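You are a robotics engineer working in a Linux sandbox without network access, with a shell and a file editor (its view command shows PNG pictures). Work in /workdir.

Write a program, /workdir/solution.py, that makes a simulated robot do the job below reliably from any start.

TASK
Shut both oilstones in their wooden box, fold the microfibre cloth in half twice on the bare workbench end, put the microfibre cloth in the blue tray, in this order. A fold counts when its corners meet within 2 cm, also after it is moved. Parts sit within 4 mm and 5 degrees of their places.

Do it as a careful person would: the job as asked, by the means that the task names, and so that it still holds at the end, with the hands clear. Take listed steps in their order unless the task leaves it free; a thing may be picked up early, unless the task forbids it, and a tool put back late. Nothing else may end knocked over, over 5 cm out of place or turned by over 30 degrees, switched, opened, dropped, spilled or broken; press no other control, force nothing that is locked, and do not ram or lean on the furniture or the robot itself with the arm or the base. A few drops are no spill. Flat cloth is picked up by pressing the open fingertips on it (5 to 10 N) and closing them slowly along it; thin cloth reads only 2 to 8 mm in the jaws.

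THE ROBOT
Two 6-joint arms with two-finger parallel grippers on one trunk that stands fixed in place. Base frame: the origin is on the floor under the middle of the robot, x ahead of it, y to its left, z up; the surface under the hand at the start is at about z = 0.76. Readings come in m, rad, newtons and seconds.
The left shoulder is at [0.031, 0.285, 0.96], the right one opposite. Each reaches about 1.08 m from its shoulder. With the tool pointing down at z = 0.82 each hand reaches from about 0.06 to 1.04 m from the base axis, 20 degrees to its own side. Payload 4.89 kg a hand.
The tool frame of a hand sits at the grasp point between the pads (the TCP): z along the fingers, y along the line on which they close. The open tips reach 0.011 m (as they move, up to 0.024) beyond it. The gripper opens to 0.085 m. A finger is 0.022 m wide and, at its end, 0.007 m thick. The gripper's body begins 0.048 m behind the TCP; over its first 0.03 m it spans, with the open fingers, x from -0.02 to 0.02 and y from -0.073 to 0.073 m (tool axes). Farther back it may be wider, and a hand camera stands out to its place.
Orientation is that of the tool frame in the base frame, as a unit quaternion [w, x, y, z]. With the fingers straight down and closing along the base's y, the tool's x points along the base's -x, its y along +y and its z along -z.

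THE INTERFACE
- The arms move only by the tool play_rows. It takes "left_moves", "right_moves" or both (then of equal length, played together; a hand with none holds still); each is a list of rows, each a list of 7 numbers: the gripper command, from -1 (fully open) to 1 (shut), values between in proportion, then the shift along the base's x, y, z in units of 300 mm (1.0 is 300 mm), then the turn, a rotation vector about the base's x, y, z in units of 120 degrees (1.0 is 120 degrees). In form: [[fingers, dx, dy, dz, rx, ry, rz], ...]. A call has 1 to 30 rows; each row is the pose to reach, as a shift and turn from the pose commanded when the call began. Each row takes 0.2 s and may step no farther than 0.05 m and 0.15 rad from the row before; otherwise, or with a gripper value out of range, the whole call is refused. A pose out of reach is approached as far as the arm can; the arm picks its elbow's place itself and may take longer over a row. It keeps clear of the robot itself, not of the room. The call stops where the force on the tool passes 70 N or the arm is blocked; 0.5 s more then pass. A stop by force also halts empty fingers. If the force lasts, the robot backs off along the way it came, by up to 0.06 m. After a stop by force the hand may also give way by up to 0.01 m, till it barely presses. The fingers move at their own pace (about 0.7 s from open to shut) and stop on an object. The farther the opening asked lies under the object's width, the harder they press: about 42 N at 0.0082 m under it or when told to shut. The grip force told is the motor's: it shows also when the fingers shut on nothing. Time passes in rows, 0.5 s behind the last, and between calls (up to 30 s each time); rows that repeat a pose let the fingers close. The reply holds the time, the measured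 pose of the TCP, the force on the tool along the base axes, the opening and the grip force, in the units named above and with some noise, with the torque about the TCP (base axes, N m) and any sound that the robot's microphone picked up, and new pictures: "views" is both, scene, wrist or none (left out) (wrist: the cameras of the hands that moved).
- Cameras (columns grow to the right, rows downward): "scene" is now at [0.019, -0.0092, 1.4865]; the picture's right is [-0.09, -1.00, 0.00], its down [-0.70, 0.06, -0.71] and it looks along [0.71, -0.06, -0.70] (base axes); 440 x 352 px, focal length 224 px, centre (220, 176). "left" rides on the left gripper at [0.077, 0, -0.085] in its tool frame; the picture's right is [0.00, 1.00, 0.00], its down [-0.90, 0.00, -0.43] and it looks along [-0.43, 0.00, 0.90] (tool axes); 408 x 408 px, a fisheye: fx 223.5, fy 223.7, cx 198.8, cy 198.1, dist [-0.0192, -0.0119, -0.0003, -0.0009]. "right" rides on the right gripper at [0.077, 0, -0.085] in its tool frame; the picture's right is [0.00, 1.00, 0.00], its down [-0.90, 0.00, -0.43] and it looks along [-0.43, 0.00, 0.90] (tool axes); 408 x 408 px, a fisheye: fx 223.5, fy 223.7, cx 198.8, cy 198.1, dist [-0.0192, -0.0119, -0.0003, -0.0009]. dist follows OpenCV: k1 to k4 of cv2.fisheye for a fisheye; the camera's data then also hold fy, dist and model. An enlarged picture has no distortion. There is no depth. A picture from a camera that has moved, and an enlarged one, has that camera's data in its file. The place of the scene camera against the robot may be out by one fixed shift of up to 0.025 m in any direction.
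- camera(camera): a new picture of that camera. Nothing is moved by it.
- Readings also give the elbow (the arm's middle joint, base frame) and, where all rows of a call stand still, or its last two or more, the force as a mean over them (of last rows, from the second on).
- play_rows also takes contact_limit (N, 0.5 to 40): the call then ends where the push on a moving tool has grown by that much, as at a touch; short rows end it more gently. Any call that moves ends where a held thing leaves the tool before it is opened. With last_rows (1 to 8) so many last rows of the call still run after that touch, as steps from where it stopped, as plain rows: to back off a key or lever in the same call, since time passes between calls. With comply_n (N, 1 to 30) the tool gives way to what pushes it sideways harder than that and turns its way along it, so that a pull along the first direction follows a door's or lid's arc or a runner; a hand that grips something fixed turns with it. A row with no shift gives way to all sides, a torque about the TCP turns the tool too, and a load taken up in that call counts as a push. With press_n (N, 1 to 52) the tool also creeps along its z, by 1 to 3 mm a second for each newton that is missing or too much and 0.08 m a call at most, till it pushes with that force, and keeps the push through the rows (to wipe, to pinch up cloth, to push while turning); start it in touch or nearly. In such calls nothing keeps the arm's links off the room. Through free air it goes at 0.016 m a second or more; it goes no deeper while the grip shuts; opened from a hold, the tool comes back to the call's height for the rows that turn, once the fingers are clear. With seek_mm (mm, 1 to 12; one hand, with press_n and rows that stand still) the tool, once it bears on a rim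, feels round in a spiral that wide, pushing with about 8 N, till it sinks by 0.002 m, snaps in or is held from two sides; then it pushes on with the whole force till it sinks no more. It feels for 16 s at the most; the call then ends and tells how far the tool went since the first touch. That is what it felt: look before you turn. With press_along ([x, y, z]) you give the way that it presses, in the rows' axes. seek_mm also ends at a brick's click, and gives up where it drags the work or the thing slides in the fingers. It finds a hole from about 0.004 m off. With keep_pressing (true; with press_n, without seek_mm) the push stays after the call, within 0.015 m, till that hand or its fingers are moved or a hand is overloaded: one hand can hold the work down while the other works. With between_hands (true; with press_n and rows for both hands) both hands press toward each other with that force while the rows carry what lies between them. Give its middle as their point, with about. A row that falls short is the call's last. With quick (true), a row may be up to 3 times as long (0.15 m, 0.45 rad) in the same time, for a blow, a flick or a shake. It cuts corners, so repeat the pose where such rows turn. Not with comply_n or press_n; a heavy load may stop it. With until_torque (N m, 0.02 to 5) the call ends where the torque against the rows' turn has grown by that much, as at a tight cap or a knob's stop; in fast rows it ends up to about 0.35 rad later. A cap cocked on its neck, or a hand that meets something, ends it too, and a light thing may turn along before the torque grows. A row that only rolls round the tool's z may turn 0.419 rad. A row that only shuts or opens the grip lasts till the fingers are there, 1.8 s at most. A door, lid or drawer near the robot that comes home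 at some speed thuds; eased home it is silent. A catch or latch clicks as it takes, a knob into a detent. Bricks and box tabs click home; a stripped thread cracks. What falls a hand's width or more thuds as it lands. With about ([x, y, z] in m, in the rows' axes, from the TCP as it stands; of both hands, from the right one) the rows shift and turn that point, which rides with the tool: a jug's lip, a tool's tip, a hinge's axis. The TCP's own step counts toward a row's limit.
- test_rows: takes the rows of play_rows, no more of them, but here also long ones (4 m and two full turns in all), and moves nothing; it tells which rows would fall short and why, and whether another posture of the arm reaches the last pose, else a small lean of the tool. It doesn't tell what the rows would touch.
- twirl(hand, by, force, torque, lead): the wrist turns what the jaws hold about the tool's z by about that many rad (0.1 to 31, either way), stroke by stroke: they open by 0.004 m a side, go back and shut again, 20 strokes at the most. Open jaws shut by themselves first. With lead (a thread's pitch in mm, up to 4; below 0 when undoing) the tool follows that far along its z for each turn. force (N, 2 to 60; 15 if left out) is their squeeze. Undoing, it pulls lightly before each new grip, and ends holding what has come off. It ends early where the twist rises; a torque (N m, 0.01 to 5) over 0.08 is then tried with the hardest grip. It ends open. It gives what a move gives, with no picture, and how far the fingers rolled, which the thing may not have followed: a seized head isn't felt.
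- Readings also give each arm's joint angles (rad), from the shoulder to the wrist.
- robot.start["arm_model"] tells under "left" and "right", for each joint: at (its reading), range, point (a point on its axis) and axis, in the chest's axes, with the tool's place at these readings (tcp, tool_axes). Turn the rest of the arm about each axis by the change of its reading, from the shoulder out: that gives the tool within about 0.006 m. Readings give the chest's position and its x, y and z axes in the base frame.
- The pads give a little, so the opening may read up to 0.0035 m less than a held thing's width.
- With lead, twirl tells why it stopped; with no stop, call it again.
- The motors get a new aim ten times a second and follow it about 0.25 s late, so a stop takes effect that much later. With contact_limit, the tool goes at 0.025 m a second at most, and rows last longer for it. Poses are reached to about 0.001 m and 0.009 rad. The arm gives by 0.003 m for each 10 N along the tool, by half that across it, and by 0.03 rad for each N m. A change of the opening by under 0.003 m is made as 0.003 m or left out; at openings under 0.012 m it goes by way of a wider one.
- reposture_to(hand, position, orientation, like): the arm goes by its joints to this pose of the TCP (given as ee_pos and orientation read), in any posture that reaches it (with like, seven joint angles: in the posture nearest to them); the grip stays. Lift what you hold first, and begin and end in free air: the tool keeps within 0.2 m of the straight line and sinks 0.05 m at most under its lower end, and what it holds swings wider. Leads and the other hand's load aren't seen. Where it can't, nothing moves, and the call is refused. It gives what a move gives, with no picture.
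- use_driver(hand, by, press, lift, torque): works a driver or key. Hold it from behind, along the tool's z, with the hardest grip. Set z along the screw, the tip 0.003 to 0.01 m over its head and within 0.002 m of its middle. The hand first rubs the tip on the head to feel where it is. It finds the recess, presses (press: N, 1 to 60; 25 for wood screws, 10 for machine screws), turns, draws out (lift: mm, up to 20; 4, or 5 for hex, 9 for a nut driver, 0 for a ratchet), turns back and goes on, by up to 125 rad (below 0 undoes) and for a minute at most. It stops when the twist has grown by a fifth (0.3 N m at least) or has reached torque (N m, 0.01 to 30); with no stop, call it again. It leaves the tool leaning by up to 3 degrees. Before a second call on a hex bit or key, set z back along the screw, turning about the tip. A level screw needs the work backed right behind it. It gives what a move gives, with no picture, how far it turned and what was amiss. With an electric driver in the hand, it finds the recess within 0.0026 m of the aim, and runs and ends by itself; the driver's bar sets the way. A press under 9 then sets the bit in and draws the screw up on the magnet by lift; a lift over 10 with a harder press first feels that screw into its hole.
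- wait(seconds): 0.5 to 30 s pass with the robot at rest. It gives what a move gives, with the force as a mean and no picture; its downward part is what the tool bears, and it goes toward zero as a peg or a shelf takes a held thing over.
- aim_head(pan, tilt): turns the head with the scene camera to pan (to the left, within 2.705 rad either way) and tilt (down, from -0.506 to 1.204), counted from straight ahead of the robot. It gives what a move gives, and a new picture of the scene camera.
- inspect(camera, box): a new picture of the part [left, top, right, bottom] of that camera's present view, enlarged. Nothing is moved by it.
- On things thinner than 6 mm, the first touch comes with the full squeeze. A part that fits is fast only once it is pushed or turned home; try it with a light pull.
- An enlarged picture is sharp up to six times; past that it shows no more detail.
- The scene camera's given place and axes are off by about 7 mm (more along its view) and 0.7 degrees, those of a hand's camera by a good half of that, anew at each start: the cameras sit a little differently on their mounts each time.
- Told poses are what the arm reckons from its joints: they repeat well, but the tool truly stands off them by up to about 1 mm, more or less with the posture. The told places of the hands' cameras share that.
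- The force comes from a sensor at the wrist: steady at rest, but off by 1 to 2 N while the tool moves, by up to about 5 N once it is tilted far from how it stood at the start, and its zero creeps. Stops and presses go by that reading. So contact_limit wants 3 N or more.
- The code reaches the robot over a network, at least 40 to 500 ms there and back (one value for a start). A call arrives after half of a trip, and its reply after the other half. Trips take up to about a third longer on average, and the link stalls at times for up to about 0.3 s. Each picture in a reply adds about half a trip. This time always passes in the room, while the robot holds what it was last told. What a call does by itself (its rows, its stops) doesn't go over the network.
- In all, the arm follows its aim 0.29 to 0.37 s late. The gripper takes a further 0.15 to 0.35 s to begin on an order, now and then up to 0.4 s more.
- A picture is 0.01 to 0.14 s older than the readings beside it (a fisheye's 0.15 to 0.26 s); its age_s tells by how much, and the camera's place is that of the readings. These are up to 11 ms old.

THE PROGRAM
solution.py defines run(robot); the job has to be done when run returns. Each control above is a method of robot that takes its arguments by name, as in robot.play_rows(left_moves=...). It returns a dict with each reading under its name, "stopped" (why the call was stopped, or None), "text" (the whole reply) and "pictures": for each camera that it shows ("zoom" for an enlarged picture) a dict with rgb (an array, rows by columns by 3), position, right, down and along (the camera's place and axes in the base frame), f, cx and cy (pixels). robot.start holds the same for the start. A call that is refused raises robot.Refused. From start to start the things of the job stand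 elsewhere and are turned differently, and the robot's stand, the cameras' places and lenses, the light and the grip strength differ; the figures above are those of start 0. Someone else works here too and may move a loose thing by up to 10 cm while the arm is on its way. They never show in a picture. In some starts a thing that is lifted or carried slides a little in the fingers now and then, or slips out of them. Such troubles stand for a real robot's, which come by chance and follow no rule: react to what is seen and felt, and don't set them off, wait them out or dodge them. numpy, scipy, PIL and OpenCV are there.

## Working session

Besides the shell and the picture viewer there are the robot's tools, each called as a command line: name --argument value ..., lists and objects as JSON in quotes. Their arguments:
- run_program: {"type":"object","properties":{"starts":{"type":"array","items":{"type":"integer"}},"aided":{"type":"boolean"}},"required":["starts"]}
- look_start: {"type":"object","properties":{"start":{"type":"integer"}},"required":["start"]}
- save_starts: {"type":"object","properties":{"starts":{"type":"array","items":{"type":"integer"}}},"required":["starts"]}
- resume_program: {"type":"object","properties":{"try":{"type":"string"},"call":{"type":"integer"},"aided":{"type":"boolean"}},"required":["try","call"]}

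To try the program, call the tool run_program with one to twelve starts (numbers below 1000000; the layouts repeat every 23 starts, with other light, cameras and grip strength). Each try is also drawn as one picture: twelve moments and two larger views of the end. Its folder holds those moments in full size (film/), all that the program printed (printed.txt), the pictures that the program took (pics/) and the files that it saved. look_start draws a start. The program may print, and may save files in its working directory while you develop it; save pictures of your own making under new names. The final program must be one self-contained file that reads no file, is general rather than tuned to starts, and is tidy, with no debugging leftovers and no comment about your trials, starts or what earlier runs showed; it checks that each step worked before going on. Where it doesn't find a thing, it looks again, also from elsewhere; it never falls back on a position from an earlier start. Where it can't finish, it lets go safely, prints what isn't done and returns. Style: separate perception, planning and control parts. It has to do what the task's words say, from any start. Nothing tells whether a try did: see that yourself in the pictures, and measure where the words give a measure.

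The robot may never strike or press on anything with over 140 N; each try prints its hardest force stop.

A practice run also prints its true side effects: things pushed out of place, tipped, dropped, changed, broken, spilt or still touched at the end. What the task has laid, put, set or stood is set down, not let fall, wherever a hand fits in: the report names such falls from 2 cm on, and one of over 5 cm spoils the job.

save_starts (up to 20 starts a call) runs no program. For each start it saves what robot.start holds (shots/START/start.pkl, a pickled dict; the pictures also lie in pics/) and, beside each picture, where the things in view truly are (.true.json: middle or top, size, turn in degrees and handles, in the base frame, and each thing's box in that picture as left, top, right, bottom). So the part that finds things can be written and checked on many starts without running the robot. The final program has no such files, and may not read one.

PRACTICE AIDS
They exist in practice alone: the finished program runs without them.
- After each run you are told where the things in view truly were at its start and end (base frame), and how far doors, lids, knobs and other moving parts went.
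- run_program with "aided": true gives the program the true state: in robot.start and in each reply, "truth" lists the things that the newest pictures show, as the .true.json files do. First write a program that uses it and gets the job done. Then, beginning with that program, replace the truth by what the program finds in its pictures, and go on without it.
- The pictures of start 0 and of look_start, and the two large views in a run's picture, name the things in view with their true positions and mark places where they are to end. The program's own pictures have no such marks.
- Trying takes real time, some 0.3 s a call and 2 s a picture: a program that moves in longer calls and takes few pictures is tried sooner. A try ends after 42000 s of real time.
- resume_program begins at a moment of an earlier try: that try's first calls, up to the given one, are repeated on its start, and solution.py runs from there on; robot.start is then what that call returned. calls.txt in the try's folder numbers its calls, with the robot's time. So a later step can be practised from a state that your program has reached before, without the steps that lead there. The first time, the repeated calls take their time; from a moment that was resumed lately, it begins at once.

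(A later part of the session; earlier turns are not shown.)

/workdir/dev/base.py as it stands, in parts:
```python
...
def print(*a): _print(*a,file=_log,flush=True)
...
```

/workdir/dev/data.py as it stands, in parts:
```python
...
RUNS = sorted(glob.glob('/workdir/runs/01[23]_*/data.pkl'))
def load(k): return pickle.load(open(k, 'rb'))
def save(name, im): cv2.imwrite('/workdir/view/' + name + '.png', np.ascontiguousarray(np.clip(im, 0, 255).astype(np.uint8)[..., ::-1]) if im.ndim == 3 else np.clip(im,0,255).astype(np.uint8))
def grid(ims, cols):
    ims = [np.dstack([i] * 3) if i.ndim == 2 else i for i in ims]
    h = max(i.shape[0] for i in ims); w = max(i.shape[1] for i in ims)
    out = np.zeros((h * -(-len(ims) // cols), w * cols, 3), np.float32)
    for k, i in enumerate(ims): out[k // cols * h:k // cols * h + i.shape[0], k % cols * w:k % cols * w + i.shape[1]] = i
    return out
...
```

```bash
cd /workdir && cat dev/devlog.py dev/box.py dev/data.py dev/t_find.py dev/t_cal.py; ls runs; du -sh runs
```

```text
import os as _os, re as _re, pickle as _pickle, time as _time
_log = open('log.txt', 'a')
def log(*a):
    print(*a, file=_log, flush=True)
START = int((_re.findall(r'start(\d+)', _os.getcwd()) or [0])[-1])
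TRUTH = {}
SHOTS = []
def note(rep):
    for t in rep.get('truth') or []: TRUTH[t['name']] = t
class Spy:
    def __init__(s, robot):
        s._r = robot; s.start = robot.start; s.Refused = robot.Refused; note(robot.start); s.n = 0
    def __getattr__(s, name):
        f = getattr(s._r, name)
        def call(**kw):
            rep = f(**kw); note(rep); s.n += 1; s.last = rep
            if rep.get('stopped') and 'changed by as much' not in rep['stopped']: log('  STOP', s.n, rep['stopped'][:200])
            for line in rep['text'].split('\n'):
                if 'joints allow' in line or line.startswith('taken'): continue
                if ':' not in line[:45] or any(w in line for w in ('sound', 'heard', 'short', 'thud')):
                    if 'changed by as much' not in line: log('  TEXT', s.n, line[:200])
            return rep
        return call
def true_pose(part):
    t = TRUTH[part.name]
    return flat_pose([t['centre'][0], t['centre'][1], t['centre'][2] - part.size[2] / 2], np.radians(t['yaw']))
def r(x, k=1000): return np.round(np.asarray(x) * k, 1).tolist()
def terr(part, pose):
    if part.name not in TRUTH: return None
    t = true_pose(part)
    return r((pose - t)[:3, 3]), r(nearest_angle(yaw_of(pose) - yaw_of(t), 0, {BOX: 2 * np.pi, TRAY: np.pi / 2}.get(part, np.pi)), 57.3), TRUTH[part.name].get('tilt')
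def trel(part):
    if part.name not in TRUTH or BOX.name not in TRUTH: return None
    e = np.linalg.inv(seat_in(true_pose(BOX), part)) @ true_pose(part)
    return r(e[:3, 3]), r(nearest_angle(yaw_of(e), 0, np.pi), 57.3), TRUTH[part.name].get('tilt')
_look = Rig.look
def _spy_look(self, camera):
    v = _look(self, camera)
    SHOTS.append(dict(n=self.robot.n, cam=camera, picture=v.picture, mount=np.array(v.calibration.mount), wood=np.array(v.calibration.wood), blocks=v.blocks, truth=dict(TRUTH), tool=self.tool(camera) if camera in HANDS else None))
    log(f'[{self.robot.n} {camera} t={self.reading["time_s"]}]')
    return v
Rig.look = _spy_look
def dev_run(robot, body):
    import traceback
    try: body(Spy(robot))
    except Exception as e: log('EXCEPTION', traceback.format_exc()); print('EXCEPTION', repr(e))
    _pickle.dump(SHOTS, open('shots.pkl', 'wb'))
def run(robot):
    def body(robot):
        rig = Rig(robot); bench = Workbench(rig)
        bench.survey(); Packing(rig, bench).run(); log('DONE', rig.reading['time_s'])
    dev_run(robot, body)
import pickle, glob, sys, numpy as np, cv2
sys.path.insert(0, '/workdir/dev')
def build():
    src = ''.join(open(f).read() for f in sorted(glob.glob('/workdir/src/*.py')))
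    open('/workdir/dev/lib.py', 'w').write(src)
build()
import lib
lib.log = lambda *a: None
lib.r = lambda *a: 0
from lib import *
RUNS = sorted(glob.glob('/workdir/runs/01[23]_*/data.pkl'))
def load(k): return pickle.load(open(k, 'rb'))
def save(name, im): cv2.imwrite('/workdir/view/' + name + '.png', np.ascontiguousarray(np.clip(im, 0, 255).astype(np.uint8)[..., ::-1]) if im.ndim == 3 else np.clip(im,0,255).astype(np.uint8))
def grid(ims, cols):
    ims = [np.dstack([i] * 3) if i.ndim == 2 else i for i in ims]
    h = max(i.shape[0] for i in ims); w = max(i.shape[1] for i in ims)
    out = np.zeros((h * -(-len(ims) // cols), w * cols, 3), np.float32)
    for k, i in enumerate(ims): out[k // cols * h:k // cols * h + i.shape[0], k % cols * w:k % cols * w + i.shape[1]] = i
    return out
def r(x, k=1000): return np.round(np.asarray(x) * k, 1).tolist()
def true_pose(truth, part):
    t = truth[part.name]
    return flat_pose([t['centre'][0], t['centre'][1], t['centre'][2] - part.size[2] / 2], np.radians(t['yaw']))
from data import *
import time
np.set_printoptions(suppress=True, linewidth=200)
M = pickle.load(open('mounts.pkl','rb'))
def cases():
    for k in RUNS:
        for d in load(k):
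            if d['cam']=='right' and d['tag'].split()[0] in ('cal','box','pre','side','after'):
                yield k[14:-9]+' '+d['tag'], View(d['picture'], M[k,'right'], gripper_blocks(d['tool'], d['width'])), d['truth'], d['tool']
    for k in sorted(glob.glob('/workdir/runs/01[4-5]_*/shots.pkl')):
        for d in load(k)[:20]:
            if d['cam']=='right' and d['mount'].any(): yield k[14:-10]+' '+str(d['n']), View(d['picture'], Calibration(d['mount'], d['wood']), d['blocks']), d['truth'], d['tool']
C = list(cases()); t0=time.time(); n=0
for part, want in ((TRAY,()), (BOX,()), (BOX,(LONG_STONE,)), (BOX,(LONG_STONE,SHORT_STONE)), (LONG_STONE,()), (SHORT_STONE,()), (LID,())):
  good=[]; bad=[]; margin=[]
  for name, v, T, tool in C:
      if part.name not in T or BOX.name not in T: continue
      t = true_pose(T, part); box = true_pose(T, BOX)
      P = [p for p in (LONG_STONE, SHORT_STONE, LID) if p.name in T]
      held = [p for p in P if true_pose(T,p)[2,3] > .785]
      ld = tuple(p for p in P if p not in held and np.linalg.norm((true_pose(T,p)-seat_in(box,p))[:3,3])<.004)
      if part in held or part in ld or (part is BOX and ld != want): continue
      if part is not BOX: ld = ()
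      v = v.behind(*[part_block(p, true_pose(T,p)) for p in held])
      tray = true_pose(T, TRAY) if TRAY.name in T else None
      floor = lambda p: BENCH + (.004 if part is not TRAY and tray is not None and overlaps(TRAY, tray, p) else 0)
      vis = v.sees(apply(t, np.array([[a,b,1] for a in np.linspace(-.5,.5,5) for b in (-.5,.5)])*part.size)).mean() >= (.5 if held and part is BOX else .9)
      if not vis or np.linalg.norm((v.eye-t[:3,3])[:2]) > .17: continue
      F = []
      lib.confirm0 = getattr(lib, 'confirm0', lib.confirm)
      def spy(*a):
          f = lib.confirm0(*a); F.append(f); return f
      lib.confirm = spy; find(v, part, t[:3,3], .35, floor, ld); n+=1
      g=[0]; b=[0]; eg=None
      for p, sh in F:
        e = np.linalg.norm((p-t)[:2,3]); a = abs(nearest_angle(yaw_of(p)-yaw_of(t),0,{BOX:2*np.pi,TRAY:np.pi/2}.get(part,np.pi)))
        if e<.005 and a<.06: g.append(sh); eg=e
        else: b.append(sh); bad.append((sh, e*1000, a*57))
      if max(g)>0: good.append((max(g), eg*1000, max(g)-max(b)))
      if max(g)<=max(b)+.04: print('  miss', part.name, name, [(round(float(f[1]),2), r(np.linalg.norm((f[0]-t)[:2,3]))) for f in F])
  print(part.name, len(want), len(good), len(bad)); print(np.percentile(good,[0,5,50,100],axis=0).T.round(2).tolist()); print('bad', np.round(sorted(bad,key=lambda b:-b[0])[:6],2).tolist())
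print((time.time()-t0)/n)
from data import *
import time
M = {}; ims = []
for k in RUNS:
    D = load(k)
    for cam in HANDS:
        V = [View(d['picture'], blocks=gripper_blocks(d['tool'], d['width'])) for d in D if d['tag'] == 'cal' and d['cam'] == cam]
        t = time.time()
        try: m = calibrate(V)
        except Trouble as e: print(k, cam, e); m = Calibration()
        M[k, cam] = m
        print(k[14:-9], cam, r(m.mount), np.round(m.wood[0]-m.wood[2],2), calibrate.info, round(time.time() - t, 1))
        if cam == 'right':
            a = Map(View(V[0].picture, m, V[0].blocks), np.mean([v.eye for v in V], 0), BENCH, .55, .002)
            ims += [a.rgb * (0.4 + 0.6 * a.seen[..., None]), (128 + 40 * grain(a)) * (0.4 + .6 * (abs(a.warmth)<.27))]
pickle.dump(M, open('mounts.pkl', 'wb')); save('m', grid(ims, 6))
003_start3
004_start0
005_start31
005_start54
005_start8
006_start7
007_start7
008_start17
009_start17
010_start17
011_start6
012_start11
012_start4
013_start0
013_start14
013_start16
013_start18
013_start28
013_start36
013_start44
013_start49
014_start0
014_start12
350M	runs
```

```bash
cd /workdir && cat dev/base.py dev/folds.py dev/e7.py dev/e8.py dev/mont.py dev/table.py; grep -n "def visible_edges" -A 150 solution.py | head -220
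```

```text
import numpy as np, cv2, pickle, time, os, re
_log=open('log.txt','a')
_print=print
def print(*a): _print(*a,file=_log,flush=True)
START=int((re.findall(r'start(\d+)', os.getcwd()) or [0])[-1])
from scipy.spatial.transform import Rotation as Rot

def down(yaw):
    return Rot.from_euler('z', yaw) * Rot.from_quat([0, 1, 0, 0])

def rot_of(q):
    return Rot.from_quat([q[1], q[2], q[3], q[0]])

def grip_cmd(w):
    return float(np.clip(1 - 2 * w / 0.085, -1, 1))

class R0:
    def __init__(s, robot):
        s.r = robot; s.last = robot.start; s.n = 0
        s.cmd = {h: s.meas(h) for h in ('left', 'right')}
        s.w = {h: (0.085 if s.last[h+'_width']>0.08 else 0.0 if s.last[h+'_gripper_force']>5 else s.last[h+'_width']) for h in ('left','right')}
        s.truth = {}
        s.note(s.last)
    def note(s, rep):
        s.last = rep
        tr = rep.get('truth')
        if tr:
            if isinstance(tr, dict): tr = tr.get('things', [])
            for t in tr: s.truth[t['name']] = t
    def meas(s, h):
        return np.array(s.last[h + '_ee_pos']), rot_of(s.last[h + '_orientation'])
    def play(s, paths, **kw):
        n = max(len(p) for p in paths.values())
        views = kw.pop('views', None)
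        for i in range(0, n, 30):
            a = {}; ends = {}
            for h, p in paths.items():
                p = list(p) + [p[-1]] * (n - len(p))
                p0, r0 = s.cmd[h]
                a[h + '_moves'] = [[grip_cmd(w), *((np.array(x) - p0) / 0.3), *((r * r0.inv()).as_rotvec() / np.radians(120))] for x, r, w in p[i:i + 30]]
                a[h + '_moves'] = [[float(v) for v in row] for row in a[h + '_moves']]
                ends[h] = p[i:i + 30][-1]
            if views and i + 30 >= n: a['views'] = views
            rep = s.r.play_rows(**a, **kw); s.note(rep)
            for h in paths:
                s.w[h] = ends[h][2]
                s.cmd[h] = (np.array(ends[h][0], float), ends[h][1])
                if rep['stopped'] or 'press_n' in kw: s.cmd[h] = (s.meas(h)[0], s.meas(h)[1] if rep['stopped'] and False else ends[h][1])
            if rep['stopped']: break
        return rep
    def line(s, h, pos=None, rot=None, w=None, step=0.04, n=None, hold=0, start=None):
        p0, r0 = start or s.cmd[h]
        pos = p0 if pos is None else np.array(pos, float); rot = r0 if rot is None else rot
        w = s.w[h] if w is None else w
        rv = (rot * r0.inv()).as_rotvec()
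        n = max(n or 1, int(np.ceil(np.linalg.norm(pos - p0) / step)), int(np.ceil(np.linalg.norm(rv) / 0.14)))
        P = [(p0 + (pos - p0) * k / n, Rot.from_rotvec(rv * k / n) * r0, w) for k in range(1, n + 1)]
        return P + [P[-1]] * hold
    def go(s, h, pos=None, rot=None, w=None, step=0.04, hold=0, **kw):
        return s.play({h: s.line(h, pos, rot, w, step, hold=hold)}, **kw)
    def snap(s, cam, name=None, box=None):
        rep = s.r.camera(camera=cam) if box is None else s.r.inspect(camera=cam, box=box)
        s.note(rep) if 'left_ee_pos' in rep else None
        pic = rep['pictures'][cam if box is None else 'zoom']
        if name: pickle.dump((pic, rep.get('truth')), open(name + '.pkl', 'wb'))
        return pic

def tip(w):
    return float(np.interp(w, [0, 0.02, 0.04, 0.054, 0.07, 0.085], [0.0237, 0.0238, 0.0223, 0.0198, 0.0159, 0.0107]))

def unit(v):
    v = np.array(v, float); return v / np.linalg.norm(v)

def project(p, X):
    X=np.asarray(X,float); d=X-np.array(p['position'])
    x=d@np.array(p['right']); y=d@np.array(p['down']); z=d@np.array(p['along'])
    return np.stack([p['f']*x/z+p['cx'], p['f']*y/z+p['cy']],-1)

def zoom_at(c, centre, half):
    p = c.r.start['pictures'].get('scene') if c.r.start.get('pictures') else None
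    if p is None:
        p = getattr(c, 'scene', None) or c.snap('scene'); c.scene = p
    u, v = project(p, centre); d = np.linalg.norm(np.array(centre) - p['position'])
    h = p['f'] * half / d
    return c.snap('scene', box=[int(max(u - h * 1.25,0)), int(max(v - h,0)), int(min(u + h * 1.25,439)), int(min(v + h,351))])

def corners(c):
    return np.array(c.truth['microfibre cloth']['own_corners'])

def report(c, tag):
    K = corners(c); t = c.truth['microfibre cloth']
    print(tag, 't', c.last['time_s'], np.round(K * 1000).astype(int).tolist(), 'open', t.get('lies_open'), 'top', t.get('top_z'),
          'dxy', [int(1000 * np.linalg.norm((K[i] - K[j])[:2])) for i in range(4) for j in range(i + 1, 4)])

def pinch(c, pts, rots, w0, press=7, z0=0.76, rate=0.005):
    H = list(pts)
    c.play({h: c.line(h, [*pts[h][:2], z0 + 0.07], rots[h], w0) for h in H})
    c.play({h: c.line(h, [*pts[h][:2], z0 + tip(w0) + 0.014], hold=1) for h in H})
    for h in H:
        rep = c.go(h, [*pts[h][:2], z0 + tip(w0) - 0.004], step=0.003, contact_limit=3.5)
        print('touch', h, rep[h + '_ee_pos'], rep[h + '_wrist_force'], 'layer mm', round((rep[h+'_ee_pos'][2]-tip(w0)-0.76)*1000,1))
    n = int(np.ceil(w0 / rate))
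    ws = [w0] * 4 + list(np.linspace(w0, 0, n + 1)[1:]) + [0] * 3
    rep = c.play({h: [(*c.cmd[h], w) for w in ws] for h in H}, press_n=press)
    for h in H: print('pinched', h, rep[h + '_ee_pos'], rep[h + '_wrist_force'], rep[h + '_width'], rep[h + '_gripper_force'], rep['stopped'])

def edge_pinch(c, edge, inward, rots, w0=0.04, depth=0.032, press=7, layers=1, keep_inner=False, rate=0.005, z0=0.76):
    H = list(edge)
    pts = {h: np.array(edge[h]) + inward * (depth - w0 / 2) for h in H}
    c.play({h: c.line(h, [*pts[h][:2], z0 + 0.09], rots[h], w0) for h in H})
    c.play({h: c.line(h, [*pts[h][:2], z0 + tip(w0) + 0.01 + 0.008 * layers], hold=1) for h in H})
    for h in H:
        rep = c.go(h, [*pts[h][:2], z0 + tip(w0) - 0.004], step=0.003, contact_limit=3.5)
        print('touch', h, rep[h + '_ee_pos'], rep[h + '_wrist_force'], 'layer mm', round((rep[h+'_ee_pos'][2]-tip(w0)-0.76)*1000,1))
    n = int(np.ceil(w0 / rate))
    ws = [w0] * 4 + list(np.linspace(w0, 0, n + 1)[1:]) + [0] * 4
    sh = inward * (0.5 if keep_inner else 0)
    wl = [w0] + ws[:-1]
    rep = c.play({h: [(c.cmd[h][0] + sh * (w0 - max(v, 0.008)), c.cmd[h][1], w) for w, v in zip(ws, wl)] for h in H}, press_n=press)
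    for h in H: print('pinched', h, rep[h + '_ee_pos'], rep[h + '_wrist_force'], rep[h + '_width'], rep[h + '_gripper_force'], rep['stopped'])

def arc(c, h, goal, top, n=22):
    p0, r = c.cmd[h]; s = np.linspace(0, 1, n + 1)[1:]
    z = np.interp(s, [0, 0.15, 0.35, 0.5, 0.65, 0.85, 1], [0, 0.45, 0.9, 1, 0.9, 0.45, 0]) * top
    return [(p0 + (np.array(goal) - p0) * a + [0, 0, b], r, 0) for a, b in zip(s, z)]

def park(c, H=('left', 'right')):
    c.play({h: c.line(h, [0.5, (1 if h == 'left' else -1) * 0.33, 1.05]) for h in H})
def fold1(c):
    K = corners(c); report(c, 'start')
    near = {'left': K[0], 'right': K[1]}
    ey = unit(K[0] - K[1]); ex = unit(K[3] + K[2] - K[0] - K[1]); ex[2]=0; a = np.arctan2(ex[1], ex[0])
    side = {'left': 1, 'right': -1}
    mid = K.mean(0)
    rots = {h: down(a - side[h] * np.pi / 2) for h in near}
    edge_pinch(c, {h: near[h] - side[h] * ey * 0.02 for h in near}, ex, rots)
    c.snap('scene'); report(c, 'pinched')
    c.play({h: c.line(h, c.cmd[h][0] + [0, 0, 0.01], step=0.01) + c.line(h, c.cmd[h][0] + [0, 0, 0.015] - ex * np.clip(K[2][0]-0.80,0.02,0.14), step=0.015, start=(c.cmd[h][0] + [0, 0, 0.01], rots[h])) for h in near})
    print([c.last[h + '_width'] for h in near])
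    zoom_at(c, mid, 0.25); report(c, 'dragged')
    K = corners(c); far = {'left': K[3], 'right': K[2]}
    goal = {h: far[h] - ex * 0.03 - side[h] * ey * 0.02 for h in far}
    for h in goal: goal[h][2] = 0.76 + 0.024 + 0.014
    c.play({h: arc(c, h, goal[h], 0.11) for h in far}); c.snap('left'); zoom_at(c, mid, 0.25); report(c, 'over')
    c.play({h: c.line(h, w=0.04, hold=3) for h in far})
    c.play({h: c.line(h, c.cmd[h][0] + [0, 0, 0.08], step=0.02) for h in far})
    park(c)
    zoom_at(c, mid, 0.25); report(c, 'fold1')

def fold2(c, **kw):
    K = corners(c); mid = K.mean(0)
    R = (K[1] + K[2]) / 2; L = (K[0] + K[3]) / 2
    ey = unit((L - R) * [1, 1, 0]); ex = np.array([ey[1], -ey[0], 0]); a = np.arctan2(ex[1], ex[0])
    at = kw.pop('at', 0.07)
    edge_pinch(c, {'left': R - ex * at}, ey, {'left': down(a)}, layers=2, **kw)
    c.snap('left', box=[100, 110, 300, 310]); report(c, 'pinched2')
    K = corners(c); L = (K[0] + K[3]) / 2
    goal = L - ex * at - ey * 0.03; goal[2] = 0.76 + 0.024 + 0.022
    P = arc(c, 'left', goal, 0.10)
    c.play({'left': P[:6]}); c.snap('left'); zoom_at(c, mid - ex * 0.08, 0.2); report(c, 'up2'); print(c.last['left_width'])
    c.play({'left': P[6:]}); zoom_at(c, mid - ex * 0.08, 0.2); report(c, 'over2')
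    c.go('left', w=0.04, hold=3)
    c.go('left', c.cmd['left'][0] + [0, 0, 0.08], step=0.02)
    c.snap('left')
    park(c, ['left'])
    zoom_at(c, mid - ex * 0.08, 0.2); report(c, 'fold2')

def run(robot):
    c = R0(robot); h = 'right'
    c.scene = c.snap('scene'); report(c, 'start')
    K = corners(c); ctr = np.array(c.truth['microfibre cloth']['centre'])
    a = np.radians(2); ex = np.array([np.cos(a), np.sin(a), 0]); ey = np.array([-ex[1], ex[0], 0])
    edge = ctr - ey * 0.078
    edge_pinch(c, {h: edge}, ey, {h: down(a)}, layers=5, w0=0.05, depth=0.04)
    c.snap('scene'); report(c, 'pinched')
    p0 = c.cmd[h][0]
    T = np.array(c.truth['blue tray']['centre']); T[2] = 0.764
    P = c.line(h, [p0[0], p0[1] - 0.05, 0.815], step=0.012)
    P += c.line(h, [T[0], T[1] + 0.20, 0.83], step=0.015, start=P[-1][:2])
    c.play({h: P}); zoom_at(c, c.cmd[h][0] + [0, 0.06, -0.04], 0.17); report(c, 'drag'); print(c.last['right_width'])
    c.go(h, [T[0], T[1] + 0.06, 0.83], step=0.012); c.snap('scene'); c.snap(h); report(c, 'rim')
    P = c.line(h, [T[0], T[1] - 0.0, 0.82], step=0.012)
    P += c.line(h, [T[0], T[1] - 0.055, 0.805], step=0.012, start=P[-1][:2])
    c.play({h: P}); c.snap('scene'); c.snap(h); report(c, 'laid')
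    c.go(h, w=0.05, hold=3)
    c.go(h, c.cmd[h][0] + [0, 0, 0.08], step=0.02)
    c.snap(h)
    c.go(h, [0.45, -0.35, 1.05])
    zoom_at(c, T, 0.15); report(c, 'end'); print(c.truth['microfibre cloth'], c.truth['blue tray'])
def fold1(c, inset=0.06, short=0.03, **kw):
    K = corners(c); report(c, 'start')
    near = {'left': K[0], 'right': K[1]}
    ey = unit(K[0] - K[1]); ex = unit(K[3] + K[2] - K[0] - K[1]); ex[2]=0; a = np.arctan2(ex[1], ex[0])
    side = {'left': 1, 'right': -1}
    mid = K.mean(0)
    rots = {h: down(a + side[h] * np.pi / 2) for h in near}
    edge_pinch(c, {h: near[h] - side[h] * ey * inset for h in near}, ex, rots, **kw)
    c.snap('left'); c.snap('right'); c.snap('scene'); report(c, 'pinched')
    c.play({h: c.line(h, c.cmd[h][0] + [0, 0, 0.01], step=0.01) + c.line(h, c.cmd[h][0] + [0, 0, 0.015] - ex * np.clip(K[2][0]-0.76,0.02,0.14), step=0.015, start=(c.cmd[h][0] + [0, 0, 0.01], rots[h])) for h in near})
    print([c.last[h + '_width'] for h in near], [c.last[h + '_ee_pos'] for h in near])
    zoom_at(c, mid, 0.25); report(c, 'dragged')
    K = corners(c); far = {'left': K[3], 'right': K[2]}
    goal = {h: far[h] - ex * short - side[h] * ey * inset for h in far}
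    for h in goal: goal[h][2] = 0.76 + 0.024 + 0.014
    P = {h: arc(c, h, goal[h], 0.11) for h in far}
    c.play({h: P[h][:16] for h in P}); c.snap('left'); c.snap('right')
    c.play({h: P[h][16:] for h in P}); zoom_at(c, mid, 0.25); report(c, 'over'); print([c.last[h + '_ee_pos'] for h in near])
    c.play({h: c.line(h, w=0.04, hold=1) for h in far})
    c.play({h: c.line(h, c.cmd[h][0] + [0, 0, 0.08], step=0.02) for h in far})
    park(c)
    zoom_at(c, mid, 0.25); report(c, 'fold1')

def fold2(c, short=0.025, at=0.07, **kw):
    K = corners(c); mid = K.mean(0)
    R = (K[1] + K[2]) / 2; L = (K[0] + K[3]) / 2
    ey = unit((L - R) * [1, 1, 0]); ex = np.array([ey[1], -ey[0], 0]); a = np.arctan2(ex[1], ex[0])
    edge_pinch(c, {'left': R - ex * at}, ey, {'left': down(a)}, layers=2, **kw)
    c.snap('scene'); report(c, 'pinched2')
    K = corners(c); L = (K[0] + K[3]) / 2
    goal = L - ex * at - ey * short; goal[2] = 0.76 + 0.024 + 0.022
    P = arc(c, 'left', goal, 0.10)
    c.play({'left': P[:13]}); c.snap('left'); report(c, 'up2'); print(c.last['left_width'])
    c.play({'left': P[13:]}); zoom_at(c, mid - ex * 0.08, 0.2); report(c, 'over2'); print(c.last['left_ee_pos'])
    c.go('left', w=0.04, hold=1)
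    c.go('left', c.cmd['left'][0] + [0, 0, 0.08], step=0.02)
    park(c, ['left'])
    zoom_at(c, L - ex * 0.06 - ey * 0.06, 0.1); report(c, 'fold2')

def run(robot):
    c = R0(robot)
    c.scene = c.snap('scene')
    fold1(c, rate=0.008); fold2(c, rate=0.008, at=0.08)
import sys
from PIL import Image
out=sys.argv[1]; cols=int(sys.argv[2]); sc=float(sys.argv[3]); fs=sys.argv[4:]
ims=[Image.open(f).convert('RGB') for f in fs]
ims=[i.resize((int(i.width*sc),int(i.height*sc)),Image.LANCZOS) for i in ims]
w=max(i.width for i in ims); h=max(i.height for i in ims)
W=Image.new('RGB',(w*cols,h*((len(ims)+cols-1)//cols)))
for k,i in enumerate(ims): W.paste(i,((k%cols)*w,(k//cols)*h))
W.save('/workdir/view/'+out+'.png')
import json,pickle,numpy as np,sys
for s in range(23):
    T={}
    for c in ['scene','left','right']:
        for t in json.load(open(f'shots/{s}/pics/000_{c}.true.json'))['things']: T[t['name']]=t
    d=pickle.load(open(f'shots/{s}/start.pkl','rb'))
    o=f'{s:2d} '
    for n,a in [('wooden box','box'),('blue tray','tray'),('long oilstone','L'),('short oilstone','S'),('wooden lid','lid'),('bare workbench end','end')]:
        t=T.get(n)
        if t is None: o+=f'{a} -- '; continue
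        p=t.get('centre',t.get('top'))
        o+=f"{a}({p[0]:.2f},{p[1]:.2f},{t.get('yaw',0):.0f}) "
    t=T['microfibre cloth']; c=np.array(t['own_corners']); e=c[1]-c[0]
    o+=f"cloth({t['centre'][0]:.2f},{t['centre'][1]:.2f},{np.degrees(np.arctan2(e[1],e[0])):.0f})"
    print(o, [n for n in T if n not in ('wooden box','blue tray','long oilstone','short oilstone','wooden lid','bare workbench end','microfibre cloth','hone tray')])
```

```bash
cd /workdir && grep -n "^def \|^class " solution.py | head -60; ls runs/014_start0; sed -n '/^def block_edges/,/^def lying/p' solution.py
```

```text
29:class Part:
49:class Trouble(Exception):
55:def unit(vector):
59:def direction(yaw):
63:def bearing(vector):
67:def nearest_angle(angle, reference, period):
72:def transform(shift=(0, 0, 0), turn=(0, 0, 0)):
79:def flat_pose(position, yaw):
83:def yaw_of(pose):
87:def tilt_of(pose):
91:def apply(pose, points):
95:def shifted(pose, shift):
99:def turned(pose, turn, about):
104:def both_ways(pose):
108:def turned_like(pose, other):
113:def seat_in(box, part):
117:def overlaps(part, pose, point, margin=0.0):
122:def tool_pose(position, yaw, tilt=(0.0, 0.0)):
127:def tool_coordinates(pose):
135:def fingertip(opening):
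143:class Calibration:
149:class View:
215:class Map:
232:def gripper_blocks(tool, opening):
245:def part_block(part, pose, margin=0.002):
250:def grain(area):
257:def peak_of(scores):
271:def matching_spots(first, second, reach, half=16):
286:def bench_colour(views, centre):
294:def calibrate(views):
324:def block_edges(middle, size, margin, spacing):
334:def outline(part, eye):
352:def edge_marks(view, points, directions, reach, count=6):
371:def fit_edges(views, part, pose, spread, load=(), tries=1200):
423:def lying(shift, turn):
428:def patches(view, part, centre, span):
447:def tint_share(view, part, pose):
455:def confirm(view, part, guess, load=()):
464:def marker(part, load):
469:def find(view, part, centre, span, floor, load=(), elsewhere=lambda point: False):
481:def held_pose(view, part, guess):
490:def route(poses, step):
503:class Arm:
552:def hold_on(part, lean):
558:def awkwardness(arm, tool):
566:def plan_hold(arm, part, source, target):
577:def viewpoint(arm, point, height, yaw):
583:def search_views(arm, point, yaw, height):
591:def calibration_poses(arm, centre, height):
600:class Rig:
695:def persist(times, step, *arguments):
706:class Workbench:
776:class Packing:
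900:def log(*a):
905:def note(rep):
907:class Spy:
921:def true_pose(part):
924:def r(x, k=1000): return np.round(np.asarray(x) * k, 1).tolist()
925:def terr(part, pose):
929:def trel(part):
calls.txt
film
film.png
log.txt
pics
printed.txt
shots.pkl
solution.py
def block_edges(middle, size, margin, spacing):
    """Points along the twelve edges of a block: (points, direction, the normals of the two faces that meet)."""
    for along, first, second in ((0, 1, 2), (1, 0, 2), (2, 0, 1)):
        reach = size[along] / 2 - margin
        steps = np.linspace(-reach, reach, max(int(2 * reach / spacing), 0) + 1)[:, None] * np.eye(3)[along]
        for a, b in product((-1, 1), repeat=2):
            normals = a * np.eye(3)[first], b * np.eye(3)[second]
            yield middle + steps + sum(normals) * np.array(size) / 2, np.eye(3)[along], normals


def outline(part, eye):
    """Points on the edges of a part that face an eye, and the edges' directions, in the part's frame."""
    edges = []
    spacing = max(part.size[0] / 50, 0.002)
    for points, along, normals in block_edges(part.size[2] / 2 * UP, part.size, 2 * spacing, spacing):
        facing = [(eye - points[0]) @ normal for normal in normals]
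        if max(facing) > 0 and (min(facing) < 0 or part.bevel < 0.001):
            bulge = sum(normals) if min(facing) > 0 else abs(facing[1]) * normals[0] + abs(facing[0]) * normals[1]
            edges.append((points + part.bevel * (unit(bulge) - sum(normals)), along))
    for middle, length, width, floor in part.pockets:
        centre = np.array([middle, 0.0, (floor + part.size[2]) / 2])
        for points, along, normals in block_edges(centre, (length, width, part.size[2] - floor), spacing, spacing):
            at_rim = points + (eye - points) * (part.size[2] - points[:, 2:]) / (eye[2] - points[:, 2:])
            open_to_eye = (abs(at_rim - centre)[:, :2] < (length / 2 - 0.002, width / 2 - 0.002)).all(-1)
            edges.append((points if normals[1][2] > 0 else points[open_to_eye], along))
    return np.concatenate([points for points, _ in edges]), np.concatenate([0 * points + along for points, along in edges])


def edge_marks(view, points, directions, reach, count=6):
    """Across each edge point of a model: (the normal in the picture, offsets of edges there, their strengths)."""
    pixels = view.pixels(points)
    tangents = view.pixels(points + 0.001 * directions) - pixels
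    tangents /= np.linalg.norm(tangents, axis=1, keepdims=True) + 1e-9
    normals = tangents[:, ::-1] * (1, -1)
    offsets = np.arange(-reach - 2, reach + 2.1, 0.5)
    lines = pixels[:, None] + offsets[:, None] * normals[:, None]
    profile = np.mean([view.sample(lines + k * tangents[:, None]) for k in (-2.4, -1.2, 0, 1.2, 2.4)], axis=0)
    slope = ndimage.gaussian_filter1d(profile, 1.4, axis=1, order=1) / (ndimage.gaussian_filter1d(profile, 4.0, axis=1) + 12.0)
    strength = 2 * np.hypot(slope.mean(-1), 1.5 * (slope[..., 0] - slope[..., 2]))
    before, here, after = strength[:, :-2], strength[:, 1:-1], strength[:, 2:]
    peaks = np.where((here > before) & (here >= after), here, 0.0)
    places = offsets[1:-1] + 0.25 * np.clip((after - before) / (2 * here - before - after + 1e-9), -1, 1)
    best = np.argsort(-peaks, axis=1)[:, :count]
    peaks = np.take_along_axis(peaks, best, 1)
    return normals, np.take_along_axis(places, best, 1), peaks ** 2 / (peaks ** 2 + 0.08 ** 2)


def fit_edges(views, part, pose, spread, load=(), tries=1200):
    """Move a part, with those seated in it, till its edges lie on edges of the pictures: (pose, share that do).

    The spread tells how far off the pose may be, as shifts and turns about the part's middle."""
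    spread, drift = np.array(spread, float), np.zeros(6)
    middle = transform(part.size[2] / 2 * UP)

    def moved(change):
        return pose @ middle @ transform(*np.split((drift + change) * spread, 2)) @ np.linalg.inv(middle)

    for searching, widths in ((True, (2.0, 1.5, 1.0)), (False, (1.5, 1.0, 0.7, 0.7, 0.7))):
        now, rates, offsets, strengths = moved(0), [], [], []
        for view, solid in product(views, (part, *load)):
            seat = np.zeros(3) if solid is part else np.array(solid.seat)
            points, directions = outline(solid, apply(np.linalg.inv(now), view.eye) - seat)
            others = [part_block(other, now @ transform(other.seat)) for other in load if other is not solid]
            keep = view.behind(*others).sees(apply(now, points + seat))
            if solid is not part:
                keep &= points[:, 2] + seat[2] > part.size[2] + 0.002
            if keep.any():
                points, directions = points[keep] + seat, directions[keep] @ now[:3, :3].T
                flow = np.stack([view.pixels(apply(moved(0.01 * axis), points)) - view.pixels(apply(now, points))
                                 for axis in np.eye(6)], -1).clip(-1, 1) / 0.01
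                reach = np.clip(2.5 * np.linalg.norm(flow, axis=(1, 2)).mean(), 4, 30) if searching else 4
                normals, places, weights = edge_marks(view, apply(now, points), directions, reach)
                rates.append(np.einsum("ni,nij->nj", normals, flow))
                offsets.append(places)
                strengths.append(weights)
        if sum(map(len, rates)) < 15:
            return pose, 0.0
        rates, offsets, strengths = map(np.concatenate, (rates, offsets, strengths))

        def support(changes, width):
            return strengths * np.exp(-0.5 * ((offsets - (changes @ rates.T)[..., None]) / width) ** 2)

        def polished(change):
            for width in widths:
                weights = support(change, width)
                pull = rates.T * weights.sum(1) / 2
                change = np.linalg.solve(pull @ rates + np.eye(6), rates.T @ (weights * offsets).sum(1) / 2 - drift)
            return change

        guesses = np.zeros((1, 6))
        if searching:
            guesses = np.random.default_rng(0).normal(size=(tries, 6)) * np.linspace(0, 1.3, tries)[:, None] ** 0.5
            guesses = guesses[np.argsort(-support(guesses, 2.0).max(-1).sum(-1))[:10]]
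        guesses = np.array([polished(guess) for guess in guesses])
        shares = support(guesses, 1.0).max(-1).mean(-1)
        drift = drift + guesses[shares.argmax()]
    return moved(0), shares.max()


def lying(shift, turn):
```

```bash
cd /workdir/dev && cat > t_show.py <<'E'
from data import *
ims=[]
for k in RUNS[:3]+RUNS[4:5]:
    D=load(k); print(k,[ (d['tag'],d['cam']) for d in D][:40])
for k in (RUNS[1],RUNS[2],RUNS[4]):
    D=load(k)
    for tag in ('box','pre','side','after'):
        ds=[d for d in D if d['tag'].split()[0]==tag and d['cam']=='right']
        if ds: ims.append(ds[min(1,len(ds)-1)]['picture']['rgb'])
save('out', grid(ims,4))
E
python t_show.py
```

```text
/workdir/runs/012_start11/data.pkl [('cal', 'right'), ('cal', 'left'), ('cal', 'right'), ('cal', 'left'), ('cal', 'right'), ('cal', 'left'), ('cal', 'right'), ('cal', 'left'), ('box', 'right'), ('pre long oilstone', 'right'), ('held long oilstone', 'right'), ('side long oilstone', 'right'), ('hover long oilstone', 'right'), ('after long oilstone', 'right'), ('pre short oilstone', 'right'), ('held short oilstone', 'right'), ('side short oilstone', 'right'), ('hover short oilstone', 'right'), ('after short oilstone', 'right'), ('pre wooden lid', 'right'), ('held wooden lid', 'right'), ('side wooden lid', 'right'), ('hover wooden lid', 'right'), ('after wooden lid', 'right')]
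/workdir/runs/012_start4/data.pkl [('cal', 'right'), ('cal', 'left'), ('cal', 'right'), ('cal', 'left'), ('cal', 'right'), ('cal', 'left'), ('cal', 'right'), ('cal', 'left'), ('box', 'right'), ('pre long oilstone', 'right'), ('held long oilstone', 'right'), ('side long oilstone', 'right'), ('hover long oilstone', 'right'), ('after long oilstone', 'right'), ('pre short oilstone', 'right'), ('held short oilstone', 'right'), ('side short oilstone', 'right'), ('hover short oilstone', 'right'), ('after short oilstone', 'right'), ('pre wooden lid', 'right'), ('held wooden lid', 'right'), ('side wooden lid', 'right'), ('hover wooden lid', 'right'), ('after wooden lid', 'right')]
/workdir/runs/013_start0/data.pkl [('cal', 'right'), ('cal', 'left'), ('cal', 'right'), ('cal', 'left'), ('cal', 'right'), ('cal', 'left'), ('cal', 'right'), ('cal', 'left'), ('box', 'right'), ('pre long oilstone', 'right'), ('held long oilstone', 'right'), ('side long oilstone', 'right'), ('hover long oilstone', 'right'), ('after long oilstone', 'right'), ('pre short oilstone', 'right'), ('held short oilstone', 'right'), ('side short oilstone', 'right'), ('hover short oilstone', 'right'), ('after short oilstone', 'right'), ('pre wooden lid', 'right'), ('held wooden lid', 'right'), ('side wooden lid', 'right'), ('hover wooden lid', 'right'), ('after wooden lid', 'right')]
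/workdir/runs/013_start16/data.pkl [('cal', 'right'), ('cal', 'left'), ('cal', 'right'), ('cal', 'left'), ('cal', 'right'), ('cal', 'left'), ('cal', 'right'), ('cal', 'left'), ('box', 'right'), ('pre long oilstone', 'right'), ('held long oilstone', 'right'), ('side long oilstone', 'right'), ('hover long oilstone', 'right'), ('after long oilstone', 'right'), ('pre short oilstone', 'right'), ('held short oilstone', 'right'), ('side short oilstone', 'right'), ('hover short oilstone', 'right'), ('after short oilstone', 'right'), ('pre wooden lid', 'right'), ('held wooden lid', 'right'), ('side wooden lid', 'right'), ('hover wooden lid', 'right'), ('after wooden lid', 'right')]
```

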